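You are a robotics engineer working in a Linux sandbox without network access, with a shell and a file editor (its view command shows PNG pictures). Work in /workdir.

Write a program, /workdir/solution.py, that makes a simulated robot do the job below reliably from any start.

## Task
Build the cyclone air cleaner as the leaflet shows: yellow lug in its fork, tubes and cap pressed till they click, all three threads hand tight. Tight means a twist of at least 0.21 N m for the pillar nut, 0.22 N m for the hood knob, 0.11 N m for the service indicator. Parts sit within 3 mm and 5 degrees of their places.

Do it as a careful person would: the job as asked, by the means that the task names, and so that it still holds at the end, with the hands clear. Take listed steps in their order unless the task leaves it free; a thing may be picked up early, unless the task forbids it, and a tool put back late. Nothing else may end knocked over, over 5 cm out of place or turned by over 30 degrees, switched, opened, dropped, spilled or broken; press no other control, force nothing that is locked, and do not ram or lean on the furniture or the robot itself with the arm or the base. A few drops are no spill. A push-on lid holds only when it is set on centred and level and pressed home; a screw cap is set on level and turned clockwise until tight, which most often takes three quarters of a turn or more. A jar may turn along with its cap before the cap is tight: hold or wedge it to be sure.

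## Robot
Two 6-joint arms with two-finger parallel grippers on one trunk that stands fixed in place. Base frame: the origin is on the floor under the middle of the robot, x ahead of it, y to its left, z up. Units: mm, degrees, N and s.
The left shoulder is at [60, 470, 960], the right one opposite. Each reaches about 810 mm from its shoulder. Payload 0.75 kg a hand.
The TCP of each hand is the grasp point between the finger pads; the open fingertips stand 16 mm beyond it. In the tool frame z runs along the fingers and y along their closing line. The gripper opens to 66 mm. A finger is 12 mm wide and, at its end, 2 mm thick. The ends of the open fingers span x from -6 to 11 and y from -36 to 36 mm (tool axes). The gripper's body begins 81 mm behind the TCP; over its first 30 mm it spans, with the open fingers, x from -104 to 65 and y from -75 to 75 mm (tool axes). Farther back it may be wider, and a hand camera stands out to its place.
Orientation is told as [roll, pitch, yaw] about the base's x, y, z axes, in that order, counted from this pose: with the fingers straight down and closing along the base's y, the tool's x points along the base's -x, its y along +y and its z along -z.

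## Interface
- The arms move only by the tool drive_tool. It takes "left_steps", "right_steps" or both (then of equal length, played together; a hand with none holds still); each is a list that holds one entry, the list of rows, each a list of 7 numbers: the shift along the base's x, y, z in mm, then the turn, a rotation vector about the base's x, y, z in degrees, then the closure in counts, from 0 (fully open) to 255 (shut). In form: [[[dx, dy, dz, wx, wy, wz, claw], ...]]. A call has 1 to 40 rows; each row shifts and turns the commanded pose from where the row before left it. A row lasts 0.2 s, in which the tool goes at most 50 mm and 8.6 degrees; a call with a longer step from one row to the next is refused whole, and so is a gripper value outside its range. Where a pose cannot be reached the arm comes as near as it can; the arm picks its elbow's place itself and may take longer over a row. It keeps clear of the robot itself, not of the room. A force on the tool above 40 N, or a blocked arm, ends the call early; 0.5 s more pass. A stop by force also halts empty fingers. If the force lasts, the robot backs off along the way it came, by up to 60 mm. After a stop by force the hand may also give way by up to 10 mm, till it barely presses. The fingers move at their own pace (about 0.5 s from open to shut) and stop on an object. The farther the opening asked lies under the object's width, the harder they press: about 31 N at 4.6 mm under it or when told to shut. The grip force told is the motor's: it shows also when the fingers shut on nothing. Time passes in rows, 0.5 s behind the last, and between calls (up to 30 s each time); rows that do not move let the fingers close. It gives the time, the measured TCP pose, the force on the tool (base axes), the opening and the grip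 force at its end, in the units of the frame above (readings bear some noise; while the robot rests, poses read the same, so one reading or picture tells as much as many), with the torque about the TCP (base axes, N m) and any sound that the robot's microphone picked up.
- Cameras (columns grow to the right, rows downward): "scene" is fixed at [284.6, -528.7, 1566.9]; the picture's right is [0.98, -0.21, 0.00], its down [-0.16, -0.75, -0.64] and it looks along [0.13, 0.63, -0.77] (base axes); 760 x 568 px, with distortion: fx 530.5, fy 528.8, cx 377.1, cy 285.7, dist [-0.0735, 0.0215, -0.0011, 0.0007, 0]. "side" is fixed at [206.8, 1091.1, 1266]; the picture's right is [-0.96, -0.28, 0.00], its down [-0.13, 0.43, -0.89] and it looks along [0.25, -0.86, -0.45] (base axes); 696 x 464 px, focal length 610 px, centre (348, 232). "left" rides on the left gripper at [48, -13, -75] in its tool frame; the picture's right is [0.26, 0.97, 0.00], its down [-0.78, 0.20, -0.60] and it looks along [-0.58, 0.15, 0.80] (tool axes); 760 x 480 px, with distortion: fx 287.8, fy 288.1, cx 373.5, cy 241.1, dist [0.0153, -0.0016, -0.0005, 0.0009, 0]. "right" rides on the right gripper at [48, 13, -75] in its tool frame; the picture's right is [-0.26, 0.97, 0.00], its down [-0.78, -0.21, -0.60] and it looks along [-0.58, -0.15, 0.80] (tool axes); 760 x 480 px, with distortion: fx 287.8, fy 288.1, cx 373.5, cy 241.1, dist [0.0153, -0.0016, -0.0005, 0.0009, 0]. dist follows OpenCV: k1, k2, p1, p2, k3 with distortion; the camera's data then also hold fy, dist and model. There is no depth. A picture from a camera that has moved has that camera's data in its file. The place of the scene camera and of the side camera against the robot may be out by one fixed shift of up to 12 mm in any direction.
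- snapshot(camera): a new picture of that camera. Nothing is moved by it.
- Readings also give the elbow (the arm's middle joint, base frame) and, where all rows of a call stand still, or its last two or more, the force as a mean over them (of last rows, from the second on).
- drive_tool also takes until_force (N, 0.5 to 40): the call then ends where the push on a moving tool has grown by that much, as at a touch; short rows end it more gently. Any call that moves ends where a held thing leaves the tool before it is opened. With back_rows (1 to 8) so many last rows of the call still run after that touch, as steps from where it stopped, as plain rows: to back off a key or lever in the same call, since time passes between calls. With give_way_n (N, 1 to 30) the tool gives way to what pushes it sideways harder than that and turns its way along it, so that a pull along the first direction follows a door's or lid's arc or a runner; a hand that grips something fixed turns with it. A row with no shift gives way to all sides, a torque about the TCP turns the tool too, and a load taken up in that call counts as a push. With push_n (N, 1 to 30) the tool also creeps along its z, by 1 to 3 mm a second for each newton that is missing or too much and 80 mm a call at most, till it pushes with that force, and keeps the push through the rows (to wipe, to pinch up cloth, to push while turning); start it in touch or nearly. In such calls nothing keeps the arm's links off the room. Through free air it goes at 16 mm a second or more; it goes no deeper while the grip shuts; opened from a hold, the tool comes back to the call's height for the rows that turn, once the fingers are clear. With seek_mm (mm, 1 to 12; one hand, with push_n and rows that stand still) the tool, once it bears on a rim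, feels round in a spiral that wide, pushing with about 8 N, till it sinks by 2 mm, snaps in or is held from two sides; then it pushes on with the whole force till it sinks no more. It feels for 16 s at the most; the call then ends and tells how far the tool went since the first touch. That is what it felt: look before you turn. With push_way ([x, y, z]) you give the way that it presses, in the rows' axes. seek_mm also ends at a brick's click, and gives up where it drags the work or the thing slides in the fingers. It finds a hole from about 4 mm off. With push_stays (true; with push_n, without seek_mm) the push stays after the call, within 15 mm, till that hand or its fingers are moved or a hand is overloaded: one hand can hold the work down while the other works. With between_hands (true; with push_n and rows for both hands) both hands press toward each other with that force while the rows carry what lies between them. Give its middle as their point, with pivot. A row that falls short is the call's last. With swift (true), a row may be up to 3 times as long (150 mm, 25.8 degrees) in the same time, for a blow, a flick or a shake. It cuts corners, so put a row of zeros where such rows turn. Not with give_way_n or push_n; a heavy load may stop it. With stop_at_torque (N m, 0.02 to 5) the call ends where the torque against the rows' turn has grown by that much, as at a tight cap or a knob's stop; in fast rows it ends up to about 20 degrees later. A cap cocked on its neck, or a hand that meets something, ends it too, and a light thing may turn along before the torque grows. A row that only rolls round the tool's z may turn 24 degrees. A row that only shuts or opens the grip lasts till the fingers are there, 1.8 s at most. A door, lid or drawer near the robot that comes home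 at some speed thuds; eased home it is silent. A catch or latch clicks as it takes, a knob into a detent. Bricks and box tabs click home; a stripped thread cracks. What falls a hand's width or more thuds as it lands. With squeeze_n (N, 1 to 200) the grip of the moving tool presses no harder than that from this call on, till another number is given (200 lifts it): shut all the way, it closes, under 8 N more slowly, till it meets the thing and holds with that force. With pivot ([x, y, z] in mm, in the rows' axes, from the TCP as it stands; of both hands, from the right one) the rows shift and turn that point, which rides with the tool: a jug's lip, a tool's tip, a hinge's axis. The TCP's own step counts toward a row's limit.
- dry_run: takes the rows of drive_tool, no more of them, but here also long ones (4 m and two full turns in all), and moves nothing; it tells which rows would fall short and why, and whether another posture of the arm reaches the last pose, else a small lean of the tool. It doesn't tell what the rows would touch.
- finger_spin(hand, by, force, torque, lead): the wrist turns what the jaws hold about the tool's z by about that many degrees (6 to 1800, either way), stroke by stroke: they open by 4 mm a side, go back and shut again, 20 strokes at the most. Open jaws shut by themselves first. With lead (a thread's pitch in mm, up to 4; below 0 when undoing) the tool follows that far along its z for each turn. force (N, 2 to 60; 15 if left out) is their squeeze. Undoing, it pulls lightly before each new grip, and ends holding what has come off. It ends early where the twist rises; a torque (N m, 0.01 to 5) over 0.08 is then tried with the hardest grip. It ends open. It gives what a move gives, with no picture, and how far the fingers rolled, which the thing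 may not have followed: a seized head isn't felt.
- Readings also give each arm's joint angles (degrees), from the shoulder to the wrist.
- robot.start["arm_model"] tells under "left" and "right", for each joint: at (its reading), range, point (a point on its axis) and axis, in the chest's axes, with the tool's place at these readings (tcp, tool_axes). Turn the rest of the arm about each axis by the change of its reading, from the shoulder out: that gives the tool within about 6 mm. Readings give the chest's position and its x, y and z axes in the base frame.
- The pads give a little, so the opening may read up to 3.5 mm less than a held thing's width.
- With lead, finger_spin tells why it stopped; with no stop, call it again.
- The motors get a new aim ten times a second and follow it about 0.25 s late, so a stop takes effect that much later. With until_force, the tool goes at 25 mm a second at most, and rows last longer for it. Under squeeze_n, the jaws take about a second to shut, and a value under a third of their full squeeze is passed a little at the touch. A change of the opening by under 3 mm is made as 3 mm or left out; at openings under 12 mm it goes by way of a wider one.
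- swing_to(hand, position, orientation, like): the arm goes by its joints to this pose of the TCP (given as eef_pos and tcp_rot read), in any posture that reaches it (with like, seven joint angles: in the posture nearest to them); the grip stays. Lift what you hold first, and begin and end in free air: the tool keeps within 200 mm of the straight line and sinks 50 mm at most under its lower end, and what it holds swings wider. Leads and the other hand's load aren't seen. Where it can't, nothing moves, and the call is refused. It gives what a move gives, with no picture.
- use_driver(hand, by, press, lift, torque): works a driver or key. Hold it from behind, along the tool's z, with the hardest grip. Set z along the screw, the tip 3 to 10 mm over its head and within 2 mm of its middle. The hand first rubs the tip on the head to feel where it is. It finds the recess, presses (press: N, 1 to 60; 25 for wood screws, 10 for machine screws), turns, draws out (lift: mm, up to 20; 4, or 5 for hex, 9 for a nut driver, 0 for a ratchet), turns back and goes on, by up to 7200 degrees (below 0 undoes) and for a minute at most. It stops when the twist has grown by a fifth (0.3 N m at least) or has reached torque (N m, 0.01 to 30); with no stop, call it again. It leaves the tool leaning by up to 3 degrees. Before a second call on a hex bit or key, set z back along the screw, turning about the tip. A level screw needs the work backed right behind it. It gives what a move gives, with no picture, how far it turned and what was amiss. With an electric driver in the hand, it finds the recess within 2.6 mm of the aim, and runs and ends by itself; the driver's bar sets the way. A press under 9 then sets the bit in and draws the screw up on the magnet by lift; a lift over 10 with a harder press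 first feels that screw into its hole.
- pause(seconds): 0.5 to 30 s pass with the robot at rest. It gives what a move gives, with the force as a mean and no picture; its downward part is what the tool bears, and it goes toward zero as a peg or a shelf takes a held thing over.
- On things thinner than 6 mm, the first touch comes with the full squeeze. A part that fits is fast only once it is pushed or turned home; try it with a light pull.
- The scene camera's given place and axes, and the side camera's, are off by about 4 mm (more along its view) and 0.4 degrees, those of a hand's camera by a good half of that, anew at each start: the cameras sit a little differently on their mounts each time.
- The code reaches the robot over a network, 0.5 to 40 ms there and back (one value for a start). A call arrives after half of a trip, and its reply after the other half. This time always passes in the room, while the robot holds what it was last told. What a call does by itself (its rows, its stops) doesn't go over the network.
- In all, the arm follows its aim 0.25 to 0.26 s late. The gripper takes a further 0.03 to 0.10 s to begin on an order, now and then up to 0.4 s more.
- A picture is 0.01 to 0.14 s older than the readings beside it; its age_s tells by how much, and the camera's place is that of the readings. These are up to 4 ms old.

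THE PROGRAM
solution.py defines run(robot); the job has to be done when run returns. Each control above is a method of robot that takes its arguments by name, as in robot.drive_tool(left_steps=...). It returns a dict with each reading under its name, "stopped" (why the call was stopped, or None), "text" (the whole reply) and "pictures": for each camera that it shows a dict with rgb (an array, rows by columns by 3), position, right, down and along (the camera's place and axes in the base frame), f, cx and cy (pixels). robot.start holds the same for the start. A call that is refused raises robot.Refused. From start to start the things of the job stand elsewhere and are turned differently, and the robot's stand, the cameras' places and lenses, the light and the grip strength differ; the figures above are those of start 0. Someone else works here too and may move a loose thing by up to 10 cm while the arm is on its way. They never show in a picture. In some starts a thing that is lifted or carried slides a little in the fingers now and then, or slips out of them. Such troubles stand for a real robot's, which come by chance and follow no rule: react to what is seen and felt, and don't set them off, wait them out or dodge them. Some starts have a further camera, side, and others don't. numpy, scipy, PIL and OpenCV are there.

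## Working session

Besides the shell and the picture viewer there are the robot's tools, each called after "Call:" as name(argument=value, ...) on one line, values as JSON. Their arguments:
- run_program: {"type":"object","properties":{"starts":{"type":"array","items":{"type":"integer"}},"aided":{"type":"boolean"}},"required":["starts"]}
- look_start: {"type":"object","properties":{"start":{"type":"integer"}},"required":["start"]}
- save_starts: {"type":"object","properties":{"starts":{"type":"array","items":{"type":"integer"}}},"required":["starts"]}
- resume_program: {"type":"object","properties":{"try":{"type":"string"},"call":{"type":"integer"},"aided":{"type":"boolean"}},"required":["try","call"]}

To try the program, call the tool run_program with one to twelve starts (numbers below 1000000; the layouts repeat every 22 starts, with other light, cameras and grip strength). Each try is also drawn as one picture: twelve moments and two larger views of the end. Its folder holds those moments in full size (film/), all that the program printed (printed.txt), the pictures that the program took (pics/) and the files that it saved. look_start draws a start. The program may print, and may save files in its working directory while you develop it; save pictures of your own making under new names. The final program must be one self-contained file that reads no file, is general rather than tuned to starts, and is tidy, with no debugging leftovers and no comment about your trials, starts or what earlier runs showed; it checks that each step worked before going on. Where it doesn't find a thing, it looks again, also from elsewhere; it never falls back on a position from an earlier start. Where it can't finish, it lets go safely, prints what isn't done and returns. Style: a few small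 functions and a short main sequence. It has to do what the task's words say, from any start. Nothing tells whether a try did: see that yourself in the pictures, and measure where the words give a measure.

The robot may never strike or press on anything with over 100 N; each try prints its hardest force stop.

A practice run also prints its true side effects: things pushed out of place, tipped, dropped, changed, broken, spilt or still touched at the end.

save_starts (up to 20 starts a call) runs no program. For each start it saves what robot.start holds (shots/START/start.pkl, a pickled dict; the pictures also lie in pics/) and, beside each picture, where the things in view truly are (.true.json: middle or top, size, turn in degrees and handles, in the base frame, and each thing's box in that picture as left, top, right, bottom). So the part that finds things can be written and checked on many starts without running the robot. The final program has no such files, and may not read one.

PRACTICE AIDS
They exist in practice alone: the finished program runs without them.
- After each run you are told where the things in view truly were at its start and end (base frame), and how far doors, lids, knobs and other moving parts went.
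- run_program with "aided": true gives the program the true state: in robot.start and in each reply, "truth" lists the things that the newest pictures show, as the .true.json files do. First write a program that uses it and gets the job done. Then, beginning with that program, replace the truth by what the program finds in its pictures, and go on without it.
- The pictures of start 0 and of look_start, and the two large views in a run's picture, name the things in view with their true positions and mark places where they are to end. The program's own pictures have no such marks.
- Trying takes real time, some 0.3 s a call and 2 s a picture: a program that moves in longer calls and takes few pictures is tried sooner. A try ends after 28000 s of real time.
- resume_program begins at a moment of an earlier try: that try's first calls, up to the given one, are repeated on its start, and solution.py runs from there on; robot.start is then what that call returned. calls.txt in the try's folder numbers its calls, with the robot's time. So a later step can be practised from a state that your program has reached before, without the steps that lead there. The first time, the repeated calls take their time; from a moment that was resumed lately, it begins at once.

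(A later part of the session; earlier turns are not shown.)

```bash
cd /workdir; cat > tr.py <<'E'
import json,glob
def truth(i):
    seen={}
    for f in sorted(glob.glob(f'/workdir/shots/{i}/pics/*.true.json')):
        for t in json.load(open(f))['things']:
            seen[(t['name'],tuple(t['centre']))]=t
    return [t for k,t in sorted(seen.items())]
E
python3 -c "
from tr import *
T=[truth(i) for i in range(24)]
names=sorted({t['name'] for x in T for t in x})
for n in names:
    print(n)
    if n=='swirl tube':
        for i,x in enumerate(T): print('  ',i,' '.join('(%d,%d,%d t%d)'%(*t['centre'],t['tilt']) for t in x if t['name']==n))
    else:
        print('  ',' '.join('%d:(%d,%d,%d y%d t%d)'%(i,*t['centre'],t['yaw'],t['tilt']) for i,x in enumerate(T) for t in x if t['name']==n))
import pickle
for i in range(24):
    s=pickle.load(open(f'shots/{i}/start.pkl','rb'))
    print(i,s['left_eef_pos'],s['right_eef_pos'],s['chest position'],s['pictures']['scene']['position'],s['pictures']['scene']['f'],s['pictures']['left']['f'],'side' in s['pictures'])
"
```

```text
cleaner canister
   0:(602,262,794 y57 t0) 1:(533,202,794 y-91 t0) 2:(577,213,794 y169 t0) 3:(621,195,794 y-88 t0) 4:(556,197,794 y135 t0) 5:(537,150,794 y-90 t0) 6:(522,196,794 y-74 t0) 7:(603,150,794 y113 t0) 8:(579,225,794 y-74 t0) 9:(538,310,794 y-168 t0) 10:(586,238,794 y-174 t0) 11:(555,143,794 y-121 t0) 12:(567,196,794 y101 t0) 13:(600,209,794 y129 t0) 14:(435,191,794 y-87 t0) 15:(566,105,794 y172 t0) 16:(621,259,794 y73 t0) 17:(532,265,794 y-89 t0) 18:(604,131,794 y76 t0) 19:(541,172,794 y1 t0) 20:(528,198,794 y-91 t0) 21:(537,200,794 y-90 t0) 22:(602,262,794 y57 t0) 23:(533,202,794 y-91 t0)
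cyclone head
   0:(647,532,786 y-97 t0) 1:(639,549,786 y-129 t0) 2:(614,479,786 y-64 t0) 3:(636,464,786 y85 t0) 4:(638,475,786 y167 t0) 5:(630,482,786 y-121 t0) 6:(615,507,786 y80 t0) 7:(641,436,786 y84 t0) 8:(610,512,786 y-17 t0) 9:(574,553,786 y-7 t0) 10:(612,484,786 y-163 t0) 11:(549,414,786 y86 t0) 12:(602,481,786 y14 t0) 13:(640,574,786 y-27 t0) 14:(653,384,786 y102 t0) 15:(581,369,786 y149 t0) 16:(679,624,786 y21 t0) 17:(605,543,786 y-169 t0) 18:(603,413,786 y-101 t0) 19:(550,395,786 y-81 t0) 20:(533,568,786 y-151 t0) 21:(573,490,786 y105 t0) 22:(647,532,786 y-97 t0) 23:(639,549,786 y-129 t0)
hood knob
   0:(505,-251,751 y6 t0) 1:(522,-271,751 y170 t0) 2:(505,-313,758 y-3 t33) 3:(580,-301,751 y72 t0) 4:(616,-298,758 y-88 t85) 5:(574,-314,751 y-13 t0) 6:(573,-243,751 y-20 t0) 7:(328,-198,751 y-22 t0) 8:(606,-238,751 y-150 t0) 9:(487,-274,751 y57 t0) 10:(411,-20,769 y117 t0) 11:(285,70,751 y-101 t0) 12:(513,-270,751 y137 t0) 13:(318,-30,751 y39 t0) 14:(485,-379,751 y-132 t0) 15:(430,-350,751 y148 t0) 16:(366,-183,769 y147 t0) 17:(385,-317,766 y95 t0) 18:(623,-309,751 y138 t0) 19:(517,-32,751 y77 t0) 20:(276,23,751 y135 t0) 21:(453,-186,769 y9 t0) 22:(505,-251,751 y6 t0) 23:(522,-271,751 y170 t0)
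main element
   0:(487,630,782 y91 t0) 1:(372,235,782 y96 t0) 2:(412,495,782 y-103 t0) 3:(441,619,782 y173 t0) 4:(427,665,782 y-97 t0) 5:(377,266,782 y-23 t0) 6:(434,546,782 y19 t0) 7:(443,522,782 y164 t0) 8:(401,588,782 y51 t0) 9:(294,361,782 y107 t0) 10:(397,464,782 y-18 t0) 11:(348,454,782 y169 t0) 12:(430,537,782 y-25 t0) 13:(405,604,782 y-167 t0) 14:(367,515,782 y18 t0) 15:(387,434,782 y-100 t0) 16:(384,678,782 y115 t0) 17:(336,607,782 y-118 t0) 18:(431,470,782 y94 t0) 19:(510,559,782 y-169 t0) 20:(345,563,782 y130 t0) 21:(395,472,782 y-31 t0) 22:(487,630,782 y91 t0) 23:(372,235,782 y96 t0)
pillar nut
   0:(621,-179,751 y-130 t97) 1:(419,118,752 y-92 t95) 2:(331,-132,750 y-142 t97) 3:(502,-293,751 y2 t97) 4:(329,-300,749 y-92 t99) 5:(501,-223,750 y49 t97) 6:(442,58,752 y-69 t95) 7:(346,36,751 y74 t97) 8:(313,-2,751 y-166 t97) 9:(449,-212,750 y154 t97) 10:(399,142,751 y119 t97) 11:(447,-185,750 y38 t97) 12:(447,-150,803 y-90 t0) 13:(412,-303,751 y-171 t97) 14:(598,-76,751 y-168 t97) 15:(666,-241,751 y-138 t97) 16:(625,-166,751 y-82 t97) 17:(281,-101,751 y156 t97) 18:(559,-368,751 y-170 t97) 19:(476,-361,760 y-71 t85) 20:(348,82,751 y-20 t97) 21:(514,-283,751 y-8 t97) 22:(621,-179,751 y-130 t97) 23:(419,118,752 y-92 t95)
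rain hood
   0:(607,-1,758 y-87 t0) 1:(615,-65,758 y-90 t0) 2:(615,-65,758 y-90 t0) 3:(665,-65,758 y-90 t0) 4:(615,-65,758 y-90 t0) 5:(615,-115,758 y-90 t0) 6:(548,-61,758 y-90 t0) 7:(585,-112,758 y-93 t0) 8:(615,-65,758 y-90 t0) 9:(565,-65,758 y-90 t0) 10:(623,23,758 y-66 t0) 11:(565,-115,758 y-90 t0) 12:(593,-75,758 y-90 t0) 13:(597,-67,758 y-90 t0) 14:(562,-204,758 y-88 t0) 15:(587,-94,758 y-93 t0) 16:(593,-18,758 y173 t0) 17:(560,-47,758 y-90 t0) 18:(612,-177,758 y-88 t0) 19:(615,-165,758 y-90 t0) 20:(565,-65,758 y-90 t0) 21:(604,-69,758 y-91 t0) 22:(607,-1,758 y-87 t0) 23:(615,-65,758 y-90 t0)
safety element
   0:(514,507,769 y-169 t0) 1:(373,519,769 y-161 t0) 2:(336,285,769 y165 t0) 3:(453,316,769 y-60 t0) 4:(363,512,769 y-33 t0) 5:(399,415,769 y126 t0) 6:(420,405,769 y65 t0) 7:(419,259,769 y-1 t0) 8:(367,458,769 y131 t0) 9:(411,137,769 y80 t0) 10:(374,327,769 y-119 t0) 11:(364,215,769 y89 t0) 12:(367,412,769 y-49 t0) 13:(365,405,769 y-82 t0) 14:(634,119,769 y54 t0) 15:(423,552,769 y156 t0) 16:(456,319,769 y-27 t0) 17:(363,316,769 y3 t0) 18:(386,254,769 y74 t0) 19:(383,315,769 y134 t0) 20:(421,389,769 y-99 t0) 21:(406,331,769 y-144 t0) 22:(514,507,769 y-169 t0) 23:(373,519,769 y-161 t0)
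sealing washer
   0:(394,-118,765 y-81 t17) 1:(423,-190,760 y-67 t0) 2:(383,-150,768 y-90 t0) 3:(446,-90,760 y-74 t0) 4:(383,-150,768 y-90 t0) 5:(383,-200,768 y-90 t0) 6:(333,-150,768 y-89 t0) 7:(400,-218,760 y-76 t0) 8:(412,-207,760 y-85 t0) 9:(333,-150,768 y-90 t0) 10:(396,-191,760 y-79 t0) 11:(333,-200,768 y-90 t0) 12:(383,-150,768 y-90 t0) 13:(383,-150,768 y-90 t0) 14:(388,-189,760 y-110 t0) 15:(427,-249,760 y-105 t0) 16:(425,-150,760 y-89 t0) 17:(333,-150,768 y-90 t0) 18:(434,-307,760 y-92 t0) 19:(383,-250,768 y-98 t0) 20:(333,-150,768 y-90 t0) 21:(397,-183,760 y-120 t0) 22:(394,-118,765 y-81 t17) 23:(423,-190,760 y-67 t0)
service indicator
   0:(330,-194,754 y91 t90) 1:(319,38,754 y4 t90) 2:(382,-38,773 y-66 t0) 3:(497,-153,773 y-13 t0) 4:(317,-160,754 y178 t90) 5:(327,-305,754 y-14 t90) 6:(481,-263,754 y74 t90) 7:(329,-63,754 y-174 t90) 8:(335,-66,754 y4 t90) 9:(365,-279,754 y-98 t90) 10:(330,-246,754 y92 t90) 11:(341,-341,754 y-152 t90) 12:(446,-294,754 y165 t90) 13:(352,-276,754 y12 t90) 14:(283,-253,759 y179 t104) 15:(322,-100,754 y173 t90) 16:(475,-242,754 y71 t90) 17:(479,-305,754 y-124 t90) 18:(367,-44,754 y75 t90) 19:(422,-398,754 y-54 t90) 20:(267,-175,754 y92 t90) 21:(318,-37,754 y101 t90) 22:(330,-194,754 y91 t90) 23:(319,38,754 y4 t90)
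swirl tube
   0 (346,214,752 t90) (346,328,752 t90) (366,115,752 t90) (394,286,753 t90) (409,343,752 t90) (422,236,753 t90)
   1 (320,-10,752 t90) (322,-82,752 t90) (333,-274,753 t90) (432,-297,753 t90) (501,-37,753 t90) (645,92,753 t90)
   2 (312,-245,752 t90) (326,-21,752 t90) (382,144,753 t90) (479,63,752 t90) (591,76,752 t90) (617,-187,752 t90)
   3 (369,86,752 t90) (374,18,752 t90) (422,127,752 t90) (434,189,752 t90) (479,134,753 t90) (582,-5,752 t90)
   4 (310,218,752 t90) (315,142,753 t90) (352,278,752 t90) (385,-93,773 t0) (512,-166,752 t90) (644,-185,753 t90)
   5 (317,-51,753 t90) (353,67,752 t90) (370,2,752 t90) (401,103,752 t90) (423,22,753 t90) (653,113,752 t90)
   6 (271,62,752 t90) (279,-17,752 t90) (352,287,752 t90) (358,201,752 t90) (375,85,752 t90) (618,-179,753 t90)
   7 (306,-317,752 t90) (387,190,752 t90) (397,-318,753 t90) (457,-319,752 t90) (522,-257,752 t90) (580,-336,753 t90)
   8 (322,-214,753 t90) (332,-119,752 t90) (363,159,752 t90) (421,78,752 t90) (496,-131,753 t90) (506,-16,752 t90)
   9 (268,-6,752 t90) (269,-81,752 t90) (298,196,752 t90) (300,60,753 t90) (434,64,753 t90) (600,106,752 t90)
   10 (311,44,752 t90) (324,-40,752 t90) (370,195,752 t90) (379,-279,753 t90) (426,74,752 t90) (503,-313,752 t90)
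   11 (284,19,752 t90) (326,134,752 t90) (395,-92,773 t0) (443,-345,752 t90) (449,-68,752 t90) (514,-229,752 t90)
   12 (325,-93,753 t90) (375,117,752 t90) (386,-284,752 t90) (388,71,752 t90) (419,208,752 t90) (603,-215,752 t90)
   13 (316,54,752 t90) (391,53,752 t90) (401,127,752 t90) (409,294,752 t90) (597,-272,752 t90) (623,-193,753 t90)
   14 (258,-102,752 t90) (266,62,753 t90) (273,-22,752 t90) (279,-303,753 t90) (459,-152,752 t90) (558,-344,752 t90)
   15 (318,-289,752 t90) (329,34,753 t90) (331,105,752 t90) (385,-92,773 t0) (417,244,752 t90) (608,-326,752 t90)
   16 (335,112,752 t90) (363,321,752 t90) (396,246,752 t90) (418,171,752 t90) (570,-212,752 t90) (622,-225,752 t90)
   17 (286,-265,752 t90) (301,58,752 t90) (355,224,752 t90) (452,-204,752 t90) (532,-211,752 t90) (655,119,752 t90)
   18 (330,-239,753 t90) (349,70,752 t90) (368,142,752 t90) (392,-386,752 t90) (422,108,752 t90) (456,-389,753 t90)
   19 (328,178,752 t90) (411,14,752 t90) (502,-88,752 t90) (561,-387,752 t90) (614,-38,753 t90) (615,-369,752 t90)
   20 (314,214,753 t90) (369,-273,752 t90) (399,-153,773 t0) (450,17,752 t90) (455,-62,752 t90) (582,-199,752 t90)
   21 (320,188,752 t90) (331,-272,752 t90) (333,102,752 t90) (419,146,753 t90) (447,-301,752 t90) (684,96,752 t90)
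   22 (346,214,752 t90) (346,328,752 t90) (366,115,752 t90) (394,286,753 t90) (409,343,752 t90) (422,235,753 t90)
   23 (320,-10,752 t90) (322,-82,752 t90) (333,-274,753 t90) (432,-297,753 t90) (501,-37,753 t90) (645,92,753 t90)
transit cap
   0:(397,-257,747 y86 t0) 1:(641,-218,747 y-35 t0) 2:(535,-337,747 y-175 t0) 3:(659,-220,747 y31 t0) 4:(565,-291,747 y11 t0) 5:(641,-255,747 y-50 t0) 6:(345,-316,747 y135 t0) 7:(628,-266,747 y-94 t0) 8:(512,-315,747 y106 t0) 9:(562,-280,747 y164 t0) 10:(642,-147,747 y-171 t0) 11:(597,-265,747 y-104 t0) 12:(527,-213,747 y-161 t0) 13:(522,-240,747 y-65 t0) 14:(380,-425,747 y17 t0) 15:(524,-361,747 y141 t0) 16:(550,-155,747 y-90 t0) 17:(367,-320,747 y138 t0) 18:(577,-306,747 y11 t0) 19:(565,-295,747 y11 t0) 20:(481,-263,747 y177 t0) 21:(582,-204,747 y-74 t0) 22:(397,-257,747 y86 t0) 23:(641,-218,747 y-35 t0)
0 [341.6, 240.5, 1091.1] [273.9, -89.7, 1067.4] [0.1, 0.1, 960.0] [ 284.6 -528.7 1566.9] 530.5 287.8 True
1 [333.4, 115.5, 1045.8] [310.7, -166.5, 1055.4] [0.0, -0.1, 959.9] [ 258.   983.5 1394. ] 576.5 287.8 True
2 [393.3, 137.8, 963.3] [314.4, -160.5, 1062.8] [0.1, -0.1, 960.0] [ -12.9 -378.3 1611.9] 593.3 287.8 True
3 [333.8, 113.6, 1020.4] [367.6, -195.9, 1012.7] [0.1, 0.0, 959.9] [ 126.2  790.2 1589.7] 473.4 287.8 True
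4 [278.3, 77.8, 1073.5] [325.5, -136.7, 1024.3] [0.0, -0.2, 959.8] [ 204.2 -425.1 1703.5] 534.5 287.8 True
5 [326.2, 134.8, 992.0] [313.8, -161.9, 1043.9] [-0.2, -0.0, 959.9] [  54.5 -258.4 1695.6] 552.4 287.8 True
6 [320.9, 147.5, 1049.1] [376.0, -180.5, 1001.5] [0.2, 0.1, 960.0] [ 153.2 1002.7 1879.9] 651.9 287.8 True
7 [338.5, 99.2, 983.9] [383.3, -162.2, 964.1] [-0.1, -0.1, 959.9] [ 154.   857.  1455.8] 531.8 287.8 True
8 [332.6, 118.7, 985.7] [421.1, -239.3, 997.0] [-0.0, -0.1, 960.0] [ -47.  1188.1 1592. ] 701.6 287.8 True
9 [269.3, 105.7, 1065.6] [312.1, -164.3, 1052.4] [0.2, 0.1, 959.9] [ 111.4  901.9 1527. ] 601.8 287.8 True
10 [412.5, 210.6, 994.6] [333.9, -113.8, 1047.2] [0.0, -0.2, 959.8] [ 228.   798.4 1513.9] 534.4 287.8 True
11 [343.3, 77.2, 963.2] [402.6, -274.5, 1027.8] [0.1, 0.2, 960.1] [ 803.1  543.3 1591.8] 506.4 287.8 True
12 [341.6, 86.9, 1021.8] [319.0, -151.0, 1039.7] [-0.1, 0.2, 959.8] [ 747.5  791.  1632.4] 543.1 287.8 True
13 [274.9, 89.1, 1057.4] [398.8, -213.4, 997.3] [-0.0, -0.2, 960.1] [-152.8 -447.6 1385.4] 608.3 287.8 True
14 [285.7, 40.3, 1048.6] [413.7, -380.4, 1014.1] [0.0, 0.1, 960.1] [ 145.6  806.2 1543.8] 510.6 287.8 True
15 [347.3, 57.5, 962.6] [437.0, -320.8, 1017.3] [0.2, 0.0, 959.9] [ 287.3  871.3 1471.4] 487.6 287.8 True
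16 [323.8, 140.5, 1039.2] [263.9, -117.2, 1072.0] [-0.1, 0.2, 960.1] [ 121.9 -280.3 1680.6] 562.0 287.8 True
17 [336.4, 103.5, 984.1] [391.7, -316.9, 1033.2] [0.1, -0.0, 960.1] [-198.2 -483.3 1411.3] 609.4 287.8 True
18 [350.3, 23.4, 962.2] [326.5, -260.9, 1082.0] [-0.1, -0.0, 960.1] [  48.3 -437.2 1656.2] 564.9 287.8 True
19 [351.6, 7.0, 961.8] [440.2, -401.1, 1001.4] [-0.3, -0.1, 959.9] [-671.4 1046.4 1856.6] 701.6 287.8 True
20 [264.7, 117.1, 1067.0] [333.3, -116.0, 1047.5] [0.1, 0.0, 960.3] [  63.7  896.6 1489.4] 556.1 287.8 True
21 [269.8, 103.6, 1079.2] [302.1, -183.7, 1091.7] [0.1, -0.1, 959.9] [ 366.3  859.7 1531.4] 536.4 287.8 True
22 [442.4, 293.3, 1024.9] [335.7, -107.1, 1040.9] [-0.1, 0.1, 960.1] [ 146.2  940.3 1501.3] 588.7 287.8 True
23 [275.9, 84.0, 1075.9] [360.9, -208.4, 1023.4] [-0.2, -0.0, 960.0] [ 305.4  991.5 1393.7] 565.3 287.8 True
```

```bash
cd /workdir; mkdir -p dev; cat > dev/cam.py <<'E'
import numpy as np, cv2, json, pickle
def K(p): return np.array([[p['f'],0,p['cx']],[0,p.get('fy',p['f']),p['cy']],[0,0,1.]])
def D(p): return np.array(p.get('dist',np.zeros(5)),float)
def Rc(p): return np.array([p['right'],p['down'],p['along']],float).T
def ray(p,uv):
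    n=cv2.undistortPoints(np.array(uv,float).reshape(-1,1,2),K(p),D(p)).reshape(-1,2)
    d=np.c_[n,np.ones(len(n))]@Rc(p).T
    return d/np.linalg.norm(d,axis=1)[:,None]
def onz(p,uv,z):
    d=ray(p,uv);o=np.array(p['position'],float)
    return o+d*((z-o[2])/d[:,2])[:,None]
def proj(p,X):
    Xc=(np.array(X,float).reshape(-1,3)-np.array(p['position']))@Rc(p)
    return cv2.projectPoints(Xc,np.zeros(3),np.zeros(3),K(p),D(p))[0].reshape(-1,2)
def tri(obs):
    A=np.zeros((3,3));b=np.zeros(3)
    for p,uv in obs:
        d=ray(p,uv)[0];M=np.eye(3)-np.outer(d,d);A+=M;b+=M@np.array(p['position'])
    return np.linalg.solve(A,b)
E
cd dev; python3 -c "
from cam import *
s=pickle.load(open('../shots/0/start.pkl','rb'))['pictures']
print(onz(s['scene'],[(559,290),(492,196)],741))
print(tri([(s['scene'],(678,178)),(s['side'],(148,67))]))
print('clip',onz(s['scene'],[(560,338),(718,328),(598,444)],744))
print('rack',onz(s['scene'],[(343,298),(408,292),(451,425),(374,441)],757))
print('table',onz(s['scene'],[(281,97),(368,566),(480,75),(759,490),(470,562),(646,248)],740))
"
```

```text
[[786.44073992  60.8079879  741.        ]
 [752.10647549 365.31190369 741.        ]]
[ 920.64266991   48.3821121  1016.87154067]
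clip [[ 737.05411432  -51.45513325  744.        ]
 [1053.07053781  -96.73133535  744.        ]
 [ 711.16306261 -261.9468628   744.        ]]
rack [[ 352.56919186  118.12540464  757.        ]
 [ 480.55286637  106.72998357  757.        ]
 [ 481.26362673 -182.52379136  757.        ]
 [ 352.07817611 -183.49782576  757.        ]]
table [[ 299.68489375  918.88928861  740.        ]
 [ 306.38450042 -361.25192371  740.        ]
 [ 916.69836315  922.16979187  740.        ]
 [ 931.88321133 -391.13954297  740.        ]
 [ 450.61847411 -386.77343172  740.        ]
 [1028.91197211  133.11951376  740.        ]]
```

```bash
cd /workdir; cat > dev/xlib.py <<'E'
import numpy as np, cv2, pickle
from scipy.spatial.transform import Rotation as Rot
R0=np.diag([-1.,1,-1])
def rpy(a): return Rot.from_euler('xyz',a,degrees=True).as_matrix()@R0
def unrpy(R): return Rot.from_matrix(R@R0).as_euler('xyz',degrees=True)
LOG=[]
class Arm:
    def __init__(s,robot,name):
        s.r=robot;s.n=name;s.take(robot.start);s.cp=s.p.copy();s.cR=s.R.copy();s.claw=0
    def take(s,r):
        s.last=r;s.p=np.array(r[s.n+'_eef_pos'],float);s.R=rpy(r[s.n+'_tcp_rot'])
    def rows(s,p,R,step=40,rs=8):
        d=np.array(p,float)-s.cp;w=Rot.from_matrix(R@s.cR.T).as_rotvec(degrees=True)
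        n=int(max(1,np.ceil(np.linalg.norm(d)/step),np.ceil(np.linalg.norm(w)/rs)))
        s.cp=np.array(p,float);s.cR=R
        return [[*(d/n).tolist(),*(w/n).tolist(),s.claw]]*n
    def drive(s,rows,**k):
        r=s.r.drive_tool(**{s.n+'_steps':[rows]},**k);s.take(r);return r
    def go(s,p,R=None,step=40,**k):
        R=s.cR if R is None else R
        r=s.drive(s.rows(p,R,step),**k)
        print(s.n,'t',r['time'],'cmd',np.round(p,1),np.round(unrpy(R),1),'err',np.round(s.p-p,1),np.round(Rot.from_matrix(s.R@R.T).as_rotvec(degrees=True),1),'F',r[s.n+'_wrist_force'],r[s.n+'_moment'],r['stopped'],list(r['pictures']))
        return r
    def snap(s,tag,cam=None):
        r=s.r.snapshot(camera=cam or s.n);r['tag']=tag;r['cam']=cam or s.n;LOG.append(r);return r
    def view(s,target,a,dist,tag):
        R=rpy(a);sg=1 if s.n=='left' else -1
        c=np.array([48,-13*sg,-75.]);al=np.array([-.58,.15*sg,.8])
        s.go(np.array(target)-R@(c+al*dist),R);return s.snap(tag)
def save(): pickle.dump(LOG,open('log.pkl','wb'))
E
cat > dev/x1.py <<'E'
def run(robot):
    L=Arm(robot,'left');R=Arm(robot,'right')
    print([a for a in dir(robot) if not a.startswith('_')])
    r=L.go([400,260,1050],rpy([0,20,0]));print(r['text']);print({k:v for k,v in r.items() if k not in('pictures','text','truth')})
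    r=L.view([835,225,890],[0,-20,0],260,'leaf');print(r['text'])
    L.view([850,310,930],[0,-25,0],165,'leafA')
    L.view([865,150,930],[0,-35,-15],165,'leafB')
    L.view([820,150,840],[0,-25,-15],165,'leafC')
    L.view([805,290,840],[0,-15,0],165,'leafD')
    L.go([550,260,980],rpy([0,0,0]))
    L.view([640,262,790],[0,0,0],260,'can')
    L.view([620,262,790],[0,25,-20],260,'can2')
    L.view([670,532,790],[0,0,0],230,'head')
    L.view([540,560,790],[0,0,0],230,'elems')
    L.view([410,280,750],[0,0,0],210,'tubes')
    R.view([430,-200,750],[0,0,0],210,'rack')
    R.view([620,-200,750],[0,0,0],210,'nut')
    R.view([850,-200,750],[0,-20,0],330,'list')
    R.view([640,-10,750],[0,-20,20],260,'hood')
    save()
E
cat dev/xlib.py dev/x1.py > solution.py
```

```text
(no output)
```

Call:
run_program(starts=[0], aided=true)

```text
start 0: the program ran to its end; ended at 22 s after 30 calls; force stops 0; side effects: none; picture: runs/003_start0/film.png
truly, at the start (base frame, mm): cleaner canister middle [602.0, 262.0, 794.0], turned 57.0 degrees; safety element middle [514.0, 507.0, 769.0], turned -169.0 degrees; main element middle [487.0, 630.0, 782.0], turned 91.0 degrees; sealing washer middle [394.0, -118.0, 765.0], turned -81.0 degrees; cyclone head middle [647.0, 532.0, 786.0], turned -97.0 degrees; rain hood middle [607.0, -1.0, 758.0], turned -87.0 degrees; pillar nut middle [621.0, -179.0, 751.0], turned -130.0 degrees; hood knob middle [505.0, -251.0, 751.0], turned 6.0 degrees; service indicator middle [330.0, -194.0, 754.0], turned 91.0 degrees; transit cap middle [397.0, -257.0, 747.0], turned 86.0 degrees; swirl tube middle [346.0, 214.0, 752.0], turned -68.0 degrees; swirl tube middle [409.0, 343.0, 752.0], turned -57.0 degrees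; swirl tube middle [366.0, 115.0, 752.0], turned 45.0 degrees; swirl tube middle [346.0, 328.0, 752.0], turned -101.0 degrees; swirl tube middle [422.0, 236.0, 753.0], turned 178.0 degrees; swirl tube middle [394.0, 286.0, 753.0], turned 44.0 degrees
truly, at the end (base frame, mm): cleaner canister middle [602.0, 262.0, 794.0], turned 57.0 degrees; safety element middle [514.0, 507.0, 769.0], turned -169.0 degrees; main element middle [487.0, 630.0, 782.0], turned 91.0 degrees; sealing washer middle [394.0, -118.0, 765.0], turned -81.0 degrees; cyclone head middle [647.0, 532.0, 786.0], turned -97.0 degrees; rain hood middle [607.0, -1.0, 758.0], turned -87.0 degrees; pillar nut middle [621.0, -179.0, 751.0], turned -130.0 degrees; hood knob middle [505.0, -251.0, 751.0], turned 6.0 degrees; service indicator middle [330.0, -194.0, 754.0], turned 91.0 degrees; transit cap middle [397.0, -257.0, 747.0], turned 86.0 degrees; swirl tube middle [346.0, 214.0, 752.0], turned -68.0 degrees; swirl tube middle [409.0, 343.0, 752.0], turned -57.0 degrees; swirl tube middle [366.0, 115.0, 752.0], turned 45.0 degrees; swirl tube middle [346.0, 328.0, 752.0], turned -101.0 degrees; swirl tube middle [422.0, 236.0, 753.0], turned 178.0 degrees; swirl tube middle [394.0, 286.0, 753.0], turned 44.0 degrees
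rist_force': [-0.1, 0.6, -0.8], 'right_moment': [0.04, 0.0, -0.02], 'right_finger_gap': 66.0, 'right_grasp_force': 0.1, 'right_joint angles': [60.6, 16.4, 0.0, 66.6, 0.0, 97.9, 60.3], 'right_elbow': [130.1, -346.0, 1230.7], "left joints allow a turn about the tool's z of": [200.0, -140.0], 'chest position': [0.1, 0.1, 960.0], 'chest axes': [[1.0, 0.0, 0.0], [0.0, 1.0, 0.0], [0.0, 0.0, 1.0]]}
left t 2.8 cmd [692.9 199.  979.8] [  0. -20.   0.] err [-127.9   24.5   25.6] [-0.3 17.5  0.1] F [-1.7, 0.8, -0.6] [-0.02, -0.1, 0.01] None []
taken
left t 3.5 cmd [782.7 298.2 961.5] [  0. -25.   0.] err [-203.8  -55.2   41.4] [-0.4 21.5  0.4] F [0.3, 0.3, 1.3] [0.01, 0.1, 0.0] None []
left t 4.3 cmd [792.6 157.2 949.3] [  0. -35. -15.] err [-215.6   73.4   50.6] [ 4.1 30.7 13.4] F [-1.0, 0.5, 1.0] [0.01, 0.1, -0.02] None []
left t 5.5 cmd [751.9 156.1 871.5] [  0. -25. -15.] err [-214.7   76.3   39.2] [ 6.9 30.5 14.1] F [7.8, -4.2, -0.9] [0.07, 0.05, -0.01] None []
left t 6.8 cmd [744.2 278.2 882.7] [  0. -15.   0.] err [-214.4   75.6   43.7] [ 1.3 30.9 14. ] F [6.0, -0.6, -1.6] [0.01, -0.11, -0.01] None []
left t 8.6 cmd [550 260 980] [0. 0. 0.] err [-210.1   73.6   51.7] [ 4.7 30.  13.2] F [2.2, -1.9, 0.2] [-0.03, -0.11, 0.02] None []
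left t 9.5 cmd [537.2 236.  923. ] [0. 0. 0.] err [-213.5   75.8   60.6] [ 4.3 29.4 13.1] F [0.2, -0.5, 1.7] [0.04, 0.04, -0.03] None []
left t 10.8 cmd [576.4 250.2 954. ] [  0.  25. -20.] err [-225.2   71.8   48.1] [16.4 20.  15.4] F [-3.0, 0.7, -0.2] [-0.07, -0.12, 0.01] None []
left t 12.8 cmd [584.6 510.5 899. ] [0. 0. 0.] err [-223.6   71.5   46.3] [ 0.9 25.5 17.8] F [2.4, 0.8, 0.6] [-0.09, 0.08, 0.0] None []
left t 14.1 cmd [454.6 538.5 899. ] [0. 0. 0.] err [-221.1   69.1   51.8] [ 0.6 25.  17.6] F [3.0, 2.0, 0.0] [-0.06, 0.07, 0.01] None []
left t 15.7 cmd [336.2 261.5 843. ] [0. 0. 0.] err [-167.1  199.9   79.3] [ 1.4 24.4 17.5] F [2.2, 0.1, -0.2] [0.04, 0.12, -0.06] None []
right t 17.7 cmd [ 356.2 -181.5  843. ] [0. 0. 0.] err [-2.2  1.4  6.6] [ 0.7 -0.3  0.2] F [0.1, 0.8, 1.6] [-0.08, 0.02, 0.02] None []
right t 19.2 cmd [ 546.2 -181.5  843. ] [0. 0. 0.] err [-4.6 -5.4 -2.7] [ 0.4  0.4 -0.1] F [-4.2, -2.1, 0.5] [-0.03, -0.05, 0.0] None []
right t 20.4 cmd [ 650.6 -163.5  878.6] [  0. -20.   0.] err [-16.9  -2.9  -4.8] [0.9 3.  0.4] F [-1.2, -1.5, -0.1] [0.08, -0.06, -0.03] None []
right t 22.3 cmd [497.6 -34.2 839.8] [  0. -20.  20.] err [-19.8  -5.8 -20.6] [-1.6  4.4  0.5] F [4.3, 5.3, -1.0] [-0.06, 0.1, -0.02] None []
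```

```bash
cd /workdir; ls runs runs/003_start0 runs/003_start0/*/; head -c 3500 runs/003_start0/printed.txt; cat runs/003_start0/calls.txt | cut -c1-300 | head -12
```

```text
runs:
003_start0

runs/003_start0:
calls.txt
film
film.png
log.pkl
pics
printed.txt
solution.py

runs/003_start0/film/:
00_0s.png
01_0s.png
02_5s.png
03_5s.png
04_5s.png
05_11s.png
06_11s.png
07_18s.png
08_18s.png
09_18s.png
10_22s.png
11_22s.png

runs/003_start0/pics/:
000_left.json
000_left.png
000_right.json
000_right.png
000_scene.json
000_scene.png
000_side.json
000_side.png
003_left.json
003_left.png
005_left.json
005_left.png
007_left.json
007_left.png
010_left.json
010_left.png
012_left.json
012_left.png
015_left.json
015_left.png
018_left.json
018_left.png
020_left.json
020_left.png
022_left.json
022_left.png
024_left.json
024_left.png
027_right.json
027_right.png
029_right.json
029_right.png
031_right.json
031_right.png
033_right.json
033_right.png
['Refused', 'start']
left t 1.2 cmd [ 400  260 1050] [ 0. 20.  0.] err [-1.6  2.5 -0.2] [ 0.4 -0.3  0.3] F [-3.5, 1.4, -1.8] [-0.01, -0.11, 0.04] None []
time: 1.2
left_eef_pos: [398.4, 262.5, 1049.8]
left_tcp_rot: [0.4, 19.7, 0.4]
left_wrist_force: [-3.5, 1.4, -1.8]
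left_moment: [-0.01, -0.11, 0.04]
left_finger_gap: 66.0
left_grasp_force: 0.0
left_joint angles: [27.2, 19.6, 0.0, 67.6, 9.2, 110.5, 29.4]
left_elbow: [198.9, 399.1, 1222.9]
right_eef_pos: [274.1, -89.8, 1067.5]
right_tcp_rot: [-0.8, 0.4, 0.3]
right_wrist_force: [-0.1, 0.6, -0.8]
right_moment: [0.04, 0.0, -0.02]
right_finger_gap: 66.0
right_grasp_force: 0.1
right_joint angles: [60.6, 16.4, 0.0, 66.6, 0.0, 97.9, 60.3]
right_elbow: [130.1, -346.0, 1230.7]
left joints allow a turn about the tool's z of: [200.0, -140.0]
chest position: [0.1, 0.1, 960.0]
chest axes: [[1.0, 0.0, 0.0], [0.0, 1.0, 0.0], [0.0, 0.0, 1.0]]
{'stopped': None, 'time': 1.2, 'left_eef_pos': [398.4, 262.5, 1049.8], 'left_tcp_rot': [0.4, 19.7, 0.4], 'left_wrist_force': [-3.5, 1.4, -1.8], 'left_moment': [-0.01, -0.11, 0.04], 'left_finger_gap': 66.0, 'left_grasp_force': 0.0, 'left_joint angles': [27.2, 19.6, 0.0, 67.6, 9.2, 110.5, 29.4], 'left_elbow': [198.9, 399.1, 1222.9], 'right_eef_pos': [274.1, -89.8, 1067.5], 'right_tcp_rot': [-0.8, 0.4, 0.3], 'right_wrist_force': [-0.1, 0.6, -0.8], 'right_moment': [0.04, 0.0, -0.02], 'right_finger_gap': 66.0, 'right_grasp_force': 0.1, 'right_joint angles': [60.6, 16.4, 0.0, 66.6, 0.0, 97.9, 60.3], 'right_elbow': [130.1, -346.0, 1230.7], "left joints allow a turn about the tool's z of": [200.0, -140.0], 'chest position': [0.1, 0.1, 960.0], 'chest axes': [[1.0, 0.0, 0.0], [0.0, 1.0, 0.0], [0.0, 0.0, 1.0]]}
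left t 2.8 cmd [692.9 199.  979.8] [  0. -20.   0.] err [-127.9   24.5   25.6] [-0.3 17.5  0.1] F [-1.7, 0.8, -0.6] [-0.02, -0.1, 0.01] None []
taken
left t 3.5 cmd [782.7 298.2 961.5] [  0. -25.   0.] err [-203.8  -55.2   41.4] [-0.4 21.5  0.4] F [0.3, 0.3, 1.3] [0.01, 0.1, 0.0] None []
left t 4.3 cmd [792.6 157.2 949.3] [  0. -35. -15.] err [-215.6   73.4   50.6] [ 4.1 30.7 13.4] F [-1.0, 0.5, 1.0] [0.01, 0.1, -0.02] None []
left t 5.5 cmd [751.9 156.1 871.5] [  0. -25. -15.] err [-214.7   76.3   39.2] [ 6.9 30.5 14.1] F [7.8, -4.2, -0.9] [0.07, 0.05, -0.01] None []
left t 6.8 cmd [744.2 278.2 882.7] [  0. -15.   0.] err [-214.4   75.6   43.7] [ 1.3 30.9 14. ] F [6.0, -0.6, -1.6] [0.01, -0.11, -0.01] None []
left t 8.6 cmd [550 260 980] [0. 0. 0.] err [-210.1   73.6   51.7] [ 4.7 30.  13.2] F [2.2, -1.9, 0.2] [-0.03, -0.11, 0.02] None []
left t 9.5 cmd [537.2 236.  923. ] [0. 0. 0.] err [-213.5   75.8   60.6] [ 4.3 29.4 13.1] F [0.2, -0.5, 1.7] [0.04, 0.04, -0.03] None []
left t 10.8 cmd [576.4 250.2 954. ] [  0.  25. -20.] err [-225.2   71.8   48.1] [16.4 20.  15.4] F [-3.0, 0.7, -0.2] [-0.07, -0.12, 0.01] None []
left t 12.8 cmd [584.6 510.5 899. ] [0. 0. 0.] err [-223.6   71.5   46.3] [ 0.9 25.5 17.8] F [2.4, 0.8, 0.6] [-0.09, 0.08, 0.0] None []
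left t 14.1 cmd [454.6 538.5 899. ] [0. 0. 0.] err [-221.1   69.1   51.8] [ 0.6 25.  17.6] F [3.0, 2.0, 0.0] [-0.06, 0.07, 0.01] None []
left t 15.7 cmd [336.2 261.5 843. ] [0. 0. 0.] err [-167.1  199.9   79.3] [ 1.4 24.4 17.5] F [2.2, 0.1, -0.2] [0.04, 0.12, -0.06] None []
right t 17.7 cmd [ 356.2 -181.5  843. ] [0. 0. 0.] err [-2.2  1.4  6.6] [ 0.7 -0.3  0.2] F [0.1, 0.8, 1.6] [-0.08, 0.02, 0.02] None []
right t 19.2 cmd [ 546.2 -181.5  843. ] [0. 0. 0.] err [-4.6 -5.4 -2.7] [ 0.4  0.4 -0.1] F [-4.2, -2.1, 0.5] [-0.03, -01 1.2 s drive_tool
2 2.8 s drive_tool
3 2.8 s snapshot
4 3.5 s drive_tool
5 3.5 s snapshot
6 4.3 s drive_tool
7 4.3 s snapshot
8 5.5 s drive_tool
9 5.5 s snapshot
10 6.8 s drive_tool
11 6.8 s snapshot
12 8.6 s drive_tool
```

View /workdir/runs/003_start0/film.png

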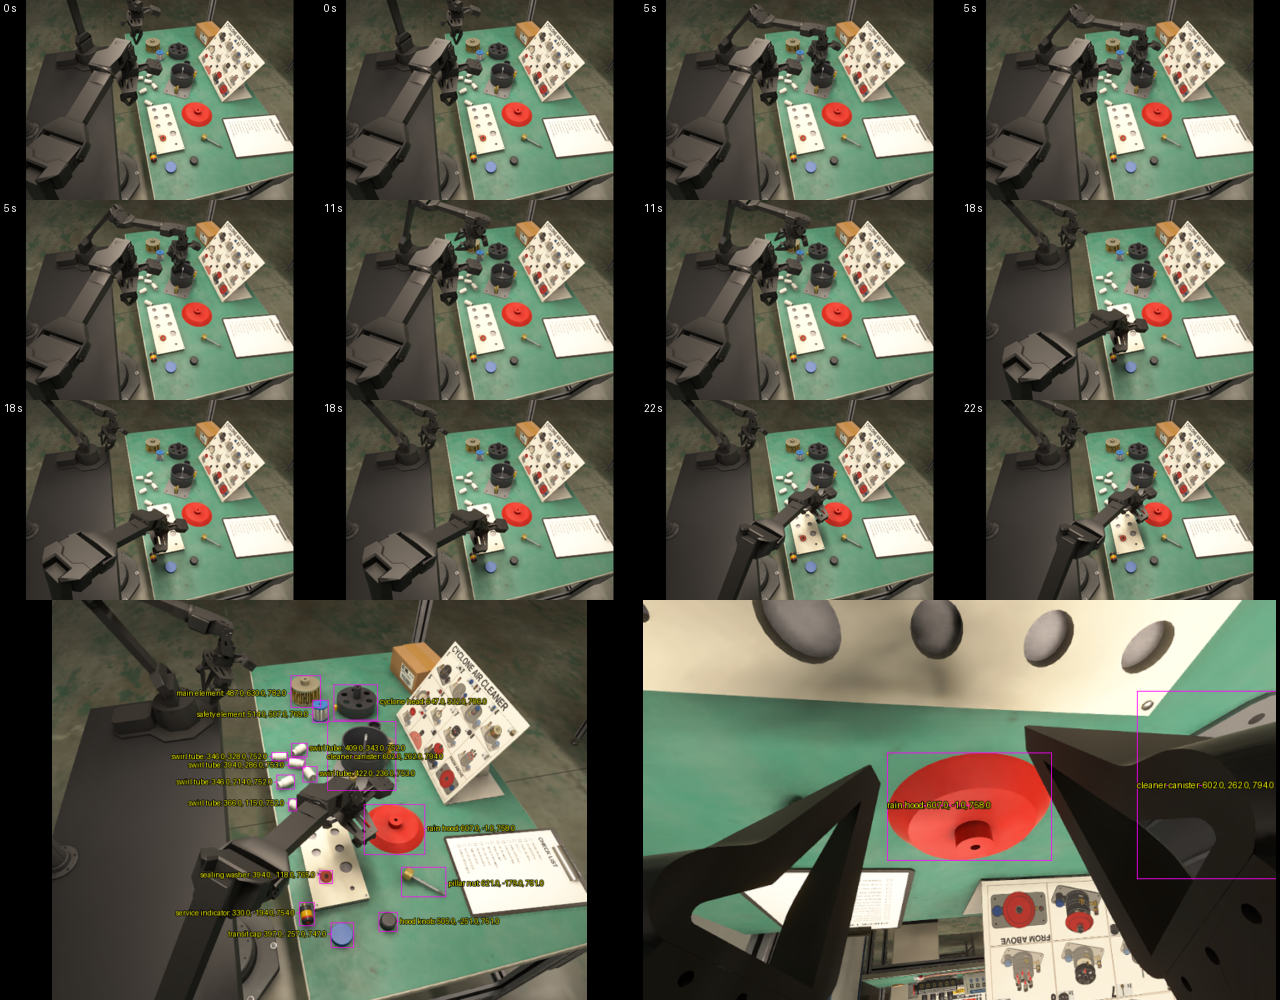

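```bash
cd /workdir/dev; cat > kin.py <<'E'
import numpy as np
from scipy.spatial.transform import Rotation as Rot
def rot(axis,deg): return Rot.from_rotvec(np.radians(deg)*np.array(axis,float)).as_matrix()
def zero_model(m):
    pts=np.array(m['point'],float);ax=np.array(m['axis'],float);tcp=np.array(m['tcp'],float);T=np.array(m['tool_axes'],float).T
    for j in range(7):
        if np.linalg.norm(ax[j])<.5: continue
        R=rot(ax[j]/np.linalg.norm(ax[j]),-m['at'][j]);c=pts[j].copy()
        pts[j+1:]=(pts[j+1:]-c)@R.T+c;ax[j+1:]=ax[j+1:]@R.T;tcp=R@(tcp-c)+c;T=R@T
    return pts,ax,tcp,T
E
python3 -c "
from kin import *
import pickle
np.set_printoptions(precision=2,suppress=True,linewidth=200)
for i in (0,5):
  s=pickle.load(open(f'../shots/{i}/start.pkl','rb'))
  for h in ('left','right'):
    p,a,t,T=zero_model(s['arm_model'][h]);print(h);print(np.c_[p,a]);print(t,T.ravel())
"
python3 -c "
from PIL import Image
im=Image.new('RGB',(1520,960))
for j,n in enumerate(['005_left','010_left','012_left','031_right']):
    im.paste(Image.open(f'../runs/003_start0/pics/{n}.png').rotate(180),((j%2)*760,(j//2)*480))
im.save('../v/a.png')"
```

```text
left
[[ 60.   470.   -48.     0.     0.    -1.  ]
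 [ 60.   470.     0.    -0.     1.     0.  ]
 [ 60.   470.     0.     0.     0.     0.  ]
 [119.55 469.96 299.99  -0.     1.    -0.  ]
 [119.56 469.98 500.01   0.     0.    -1.  ]
 [119.56 469.96 599.99  -0.     1.     0.  ]
 [119.61 470.02 704.7    0.     0.    -1.  ]]
[119.53 469.98 799.71] [ 1.  0. -0. -0.  1. -0.  0. -0.  1.]
right
[[  60.   -470.    -48.1     0.      0.      1.  ]
 [  60.   -470.     -0.     -0.      1.      0.  ]
 [  60.   -470.     -0.      0.      0.      0.  ]
 [ 119.51 -470.01  300.03   -0.      1.      0.  ]
 [ 119.55 -470.01  500.05   -0.      0.      1.  ]
 [ 119.52 -470.01  600.06    0.      1.     -0.  ]
 [ 119.57 -470.02  704.88    0.      0.      1.  ]]
[ 119.46 -470.    799.89] [ 1. -0. -0.  0.  1.  0.  0. -0.  1.]
left
[[ 60.   470.   -48.     0.     0.    -1.  ]
 [ 60.   470.     0.    -0.     1.     0.  ]
 [ 60.   470.     0.     0.     0.     0.  ]
 [119.55 470.03 299.95  -0.     1.    -0.  ]
 [119.47 470.01 500.03   0.    -0.    -1.  ]
 [119.49 470.   600.01  -0.     1.    -0.  ]
 [119.49 470.01 704.72  -0.    -0.    -1.  ]]
[119.49 470.04 799.73] [ 1.  0. -0. -0.  1.  0.  0. -0.  1.]
right
[[  60.   -470.    -48.1     0.      0.      1.  ]
 [  60.   -470.      0.      0.      1.      0.  ]
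 [  60.   -470.      0.      0.      0.      0.  ]
 [ 119.54 -469.98  300.04    0.      1.      0.  ]
 [ 119.6  -470.01  500.03    0.      0.      1.  ]
 [ 119.62 -469.99  600.07    0.      1.     -0.  ]
 [ 119.67 -470.01  704.78    0.      0.      1.  ]]
[ 119.57 -469.95  799.79] [ 1. -0. -0.  0.  1.  0.  0.  0.  1.]
```

View /workdir/v/a.png

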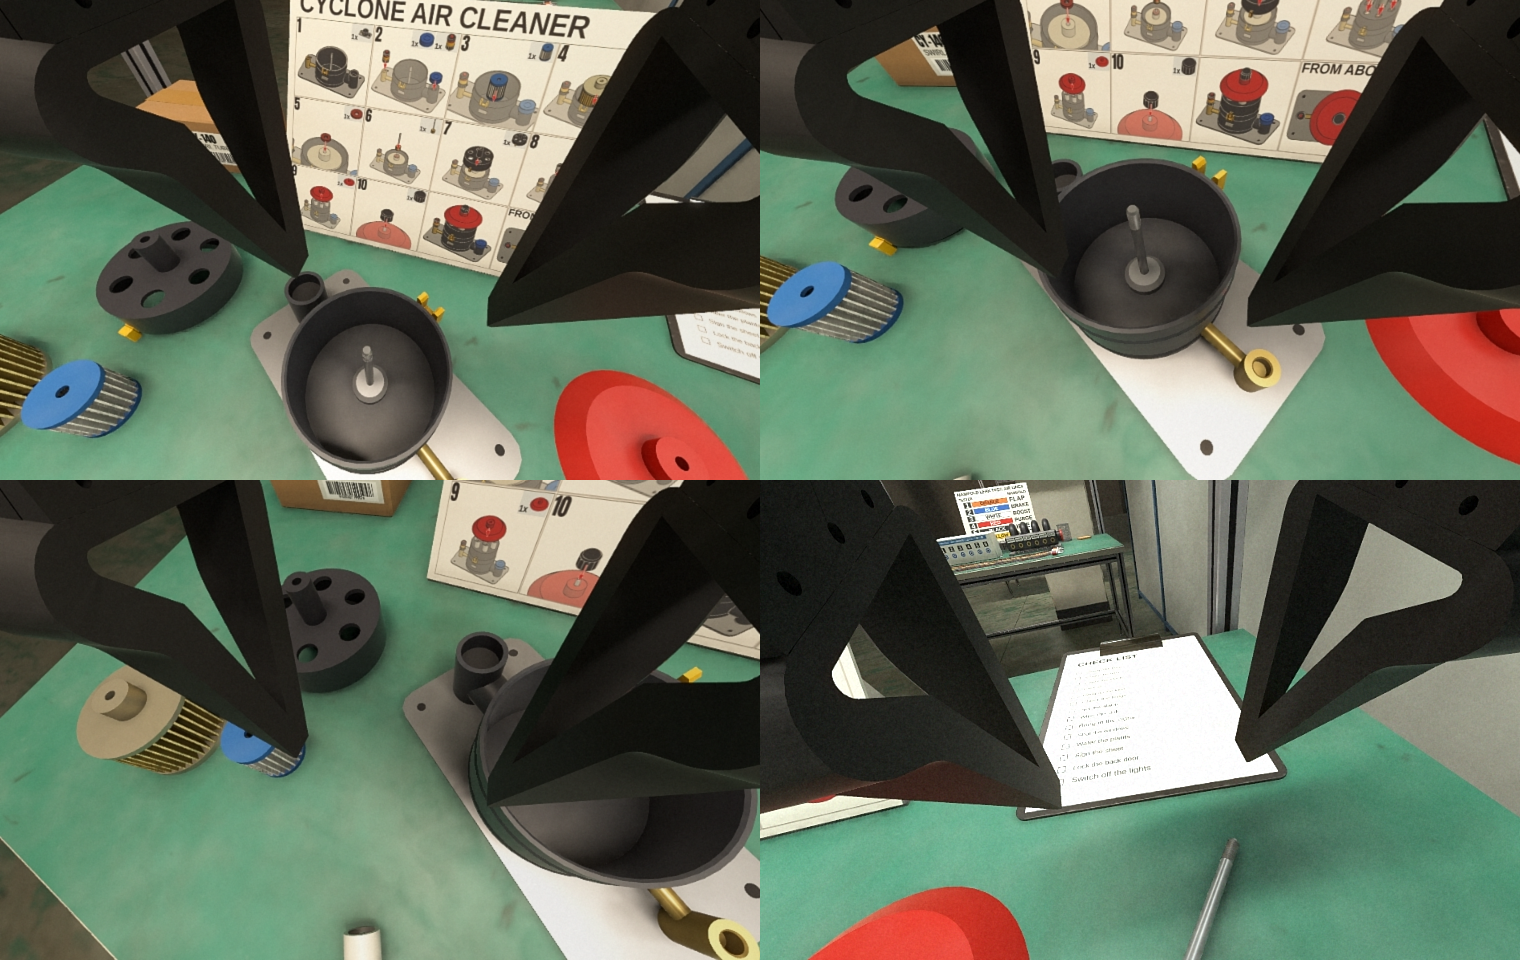

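```bash
cd /workdir; cat >> dev/xlib.py <<'E'
def Ry(a): a=np.radians(a);c,s=np.cos(a),np.sin(a);return np.array([[c,0,s],[0,1,0],[-s,0,c]])
def Rz(a): a=np.radians(a);c,s=np.cos(a),np.sin(a);return np.array([[c,-s,0],[s,c,0],[0,0,1]])
def Rx(a): a=np.radians(a);c,s=np.cos(a),np.sin(a);return np.array([[1,0,0],[0,c,-s],[0,s,c]])
SH={'left':np.array([60,470,960.]),'right':np.array([60,-470,960.])};SG={'left':-1,'right':1}
def fk(h,q):
    s=SG[h];A=Rz(s*q[0])@Ry(q[1]);B=A@Ry(q[2]);R=B@Rz(s*q[3])@Ry(q[4])@Rz(s*q[5])
    return SH[h]+A@[59.55,0,300]+B@[0,0,300]+R@[0,0,199.8],R
def ik(h,p,R):
    s=SG[h];w=np.array(p)-R[:,2]*199.8-SH[h];d=np.linalg.norm(w);a=np.hypot(59.55,300);off=np.degrees(np.arctan2(59.55,300))
    if d>598 or d<150: return None
    q1=np.degrees(np.arctan2(w[1],w[0]));bend=np.degrees(np.arccos((d*d-a*a-9e4)/(600*a)))
    q2=np.degrees(np.arctan2(np.hypot(w[0],w[1]),w[2])-np.arccos((a*a+d*d-9e4)/(2*a*d)))-off;q3=bend+off
    M=(Rz(q1)@Ry(q2+q3)).T@R
    q=np.array([s*q1,q2,q3,s*np.degrees(np.arctan2(M[1,2],M[0,2])),np.degrees(np.arccos(M[2,2])),s*np.degrees(np.arctan2(M[2,1],-M[2,0]))])
    if q[1]>68 or q[4]>124 or abs(q[5])>170: return None
    return q
def swing(A,p,R,show=True):
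    q=ik(A.n,p,R)
    if q is None: print('no ik',p);return None
    try: r=A.r.swing_to(hand=A.n,position=list(map(float,p)),orientation=unrpy(R).tolist(),like=np.insert(q,2,0).tolist())
    except A.r.Refused as e: print('refused',e);return None
    A.take(r);A.cp=np.array(p,float);A.cR=R;A.cq=q
    if show: print(A.n,'swing t',r['time'],np.round(p),'err',np.round(A.p-p,1),'dq',np.round(np.delete(r[A.n+'_joint angles'],2)-q,1),r['stopped'])
    return r
E
cat > dev/x2.py <<'E'
def shot(A,tag):
    r=A.snap(tag);r['state']={k:v for k,v in A.last.items() if k not in('pictures','truth')};r['cq']=A.cq
def run(robot):
    L=Arm(robot,'left');R=Arm(robot,'right')
    r=swing(L,[400,300,1000],rpy([0,0,-20]));print(r['text'])
    for d in ([0,0,0],[0,0,0],[1,0,0],[1,0,0],[1,0,0],[1,0,0],[1,0,0],[1,0,0],[1,0,0],[1,0,0],[-2,0,0],[-2,0,0],[-2,0,0],[-2,0,0],[-2,0,0],[-2,0,0],[0,2,0],[0,2,0],[0,2,0],[0,2,0],[0,0,-3],[0,0,-3],[0,0,-3],[0,0,-3],[0,0,3],[0,0,3],[0,0,3],[0,0,3],[0,0,3]):
        r=L.go(L.cp+d);print('   dq',np.round(np.delete(r['left_joint angles'],2)-ik('left',L.cp,L.cR),2))
    print(robot.dry_run(left_steps=[[[100,0,0,0,0,0,0],[300,0,0,0,0,0,0]]]))
    print(robot.pause(seconds=1)['text'])
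    for p,a in (([720,290,990],[0,-62,-5]),([730,190,990],[0,-65,-15]),([700,170,900],[0,-50,-15]),([700,290,900],[0,-50,-5])):
        if swing(L,p,rpy(a)): shot(L,'leaf')
    swing(L,[500,300,1050],rpy([0,-20,-20]))
    rng=np.random.default_rng(0)
    swing(R,[300,-450,1050],rpy([0,0,0]))
    for A,lo,hi in ((L,[330,100,930],[620,600,1080]),(R,[330,-350,850],[620,0,1050])):
        n=0
        while n<36:
            p=rng.uniform(lo,hi);d=p-SH[A.n];az=np.degrees(np.arctan2(d[1],d[0]))
            Rm=Rz(az)@Rx(rng.uniform(-15,15))@Ry(rng.uniform(-25,25))@Rz(rng.uniform(-100,100))@R0
            if ik(A.n,p,Rm) is None: continue
            if swing(A,p,Rm): shot(A,'rnd');n+=1
        swing(A,SH[A.n]+[250,0,100],rpy([0,0,0]))
    save()
E
cat dev/xlib.py dev/x2.py > solution.py
```

```text
(no output)
```

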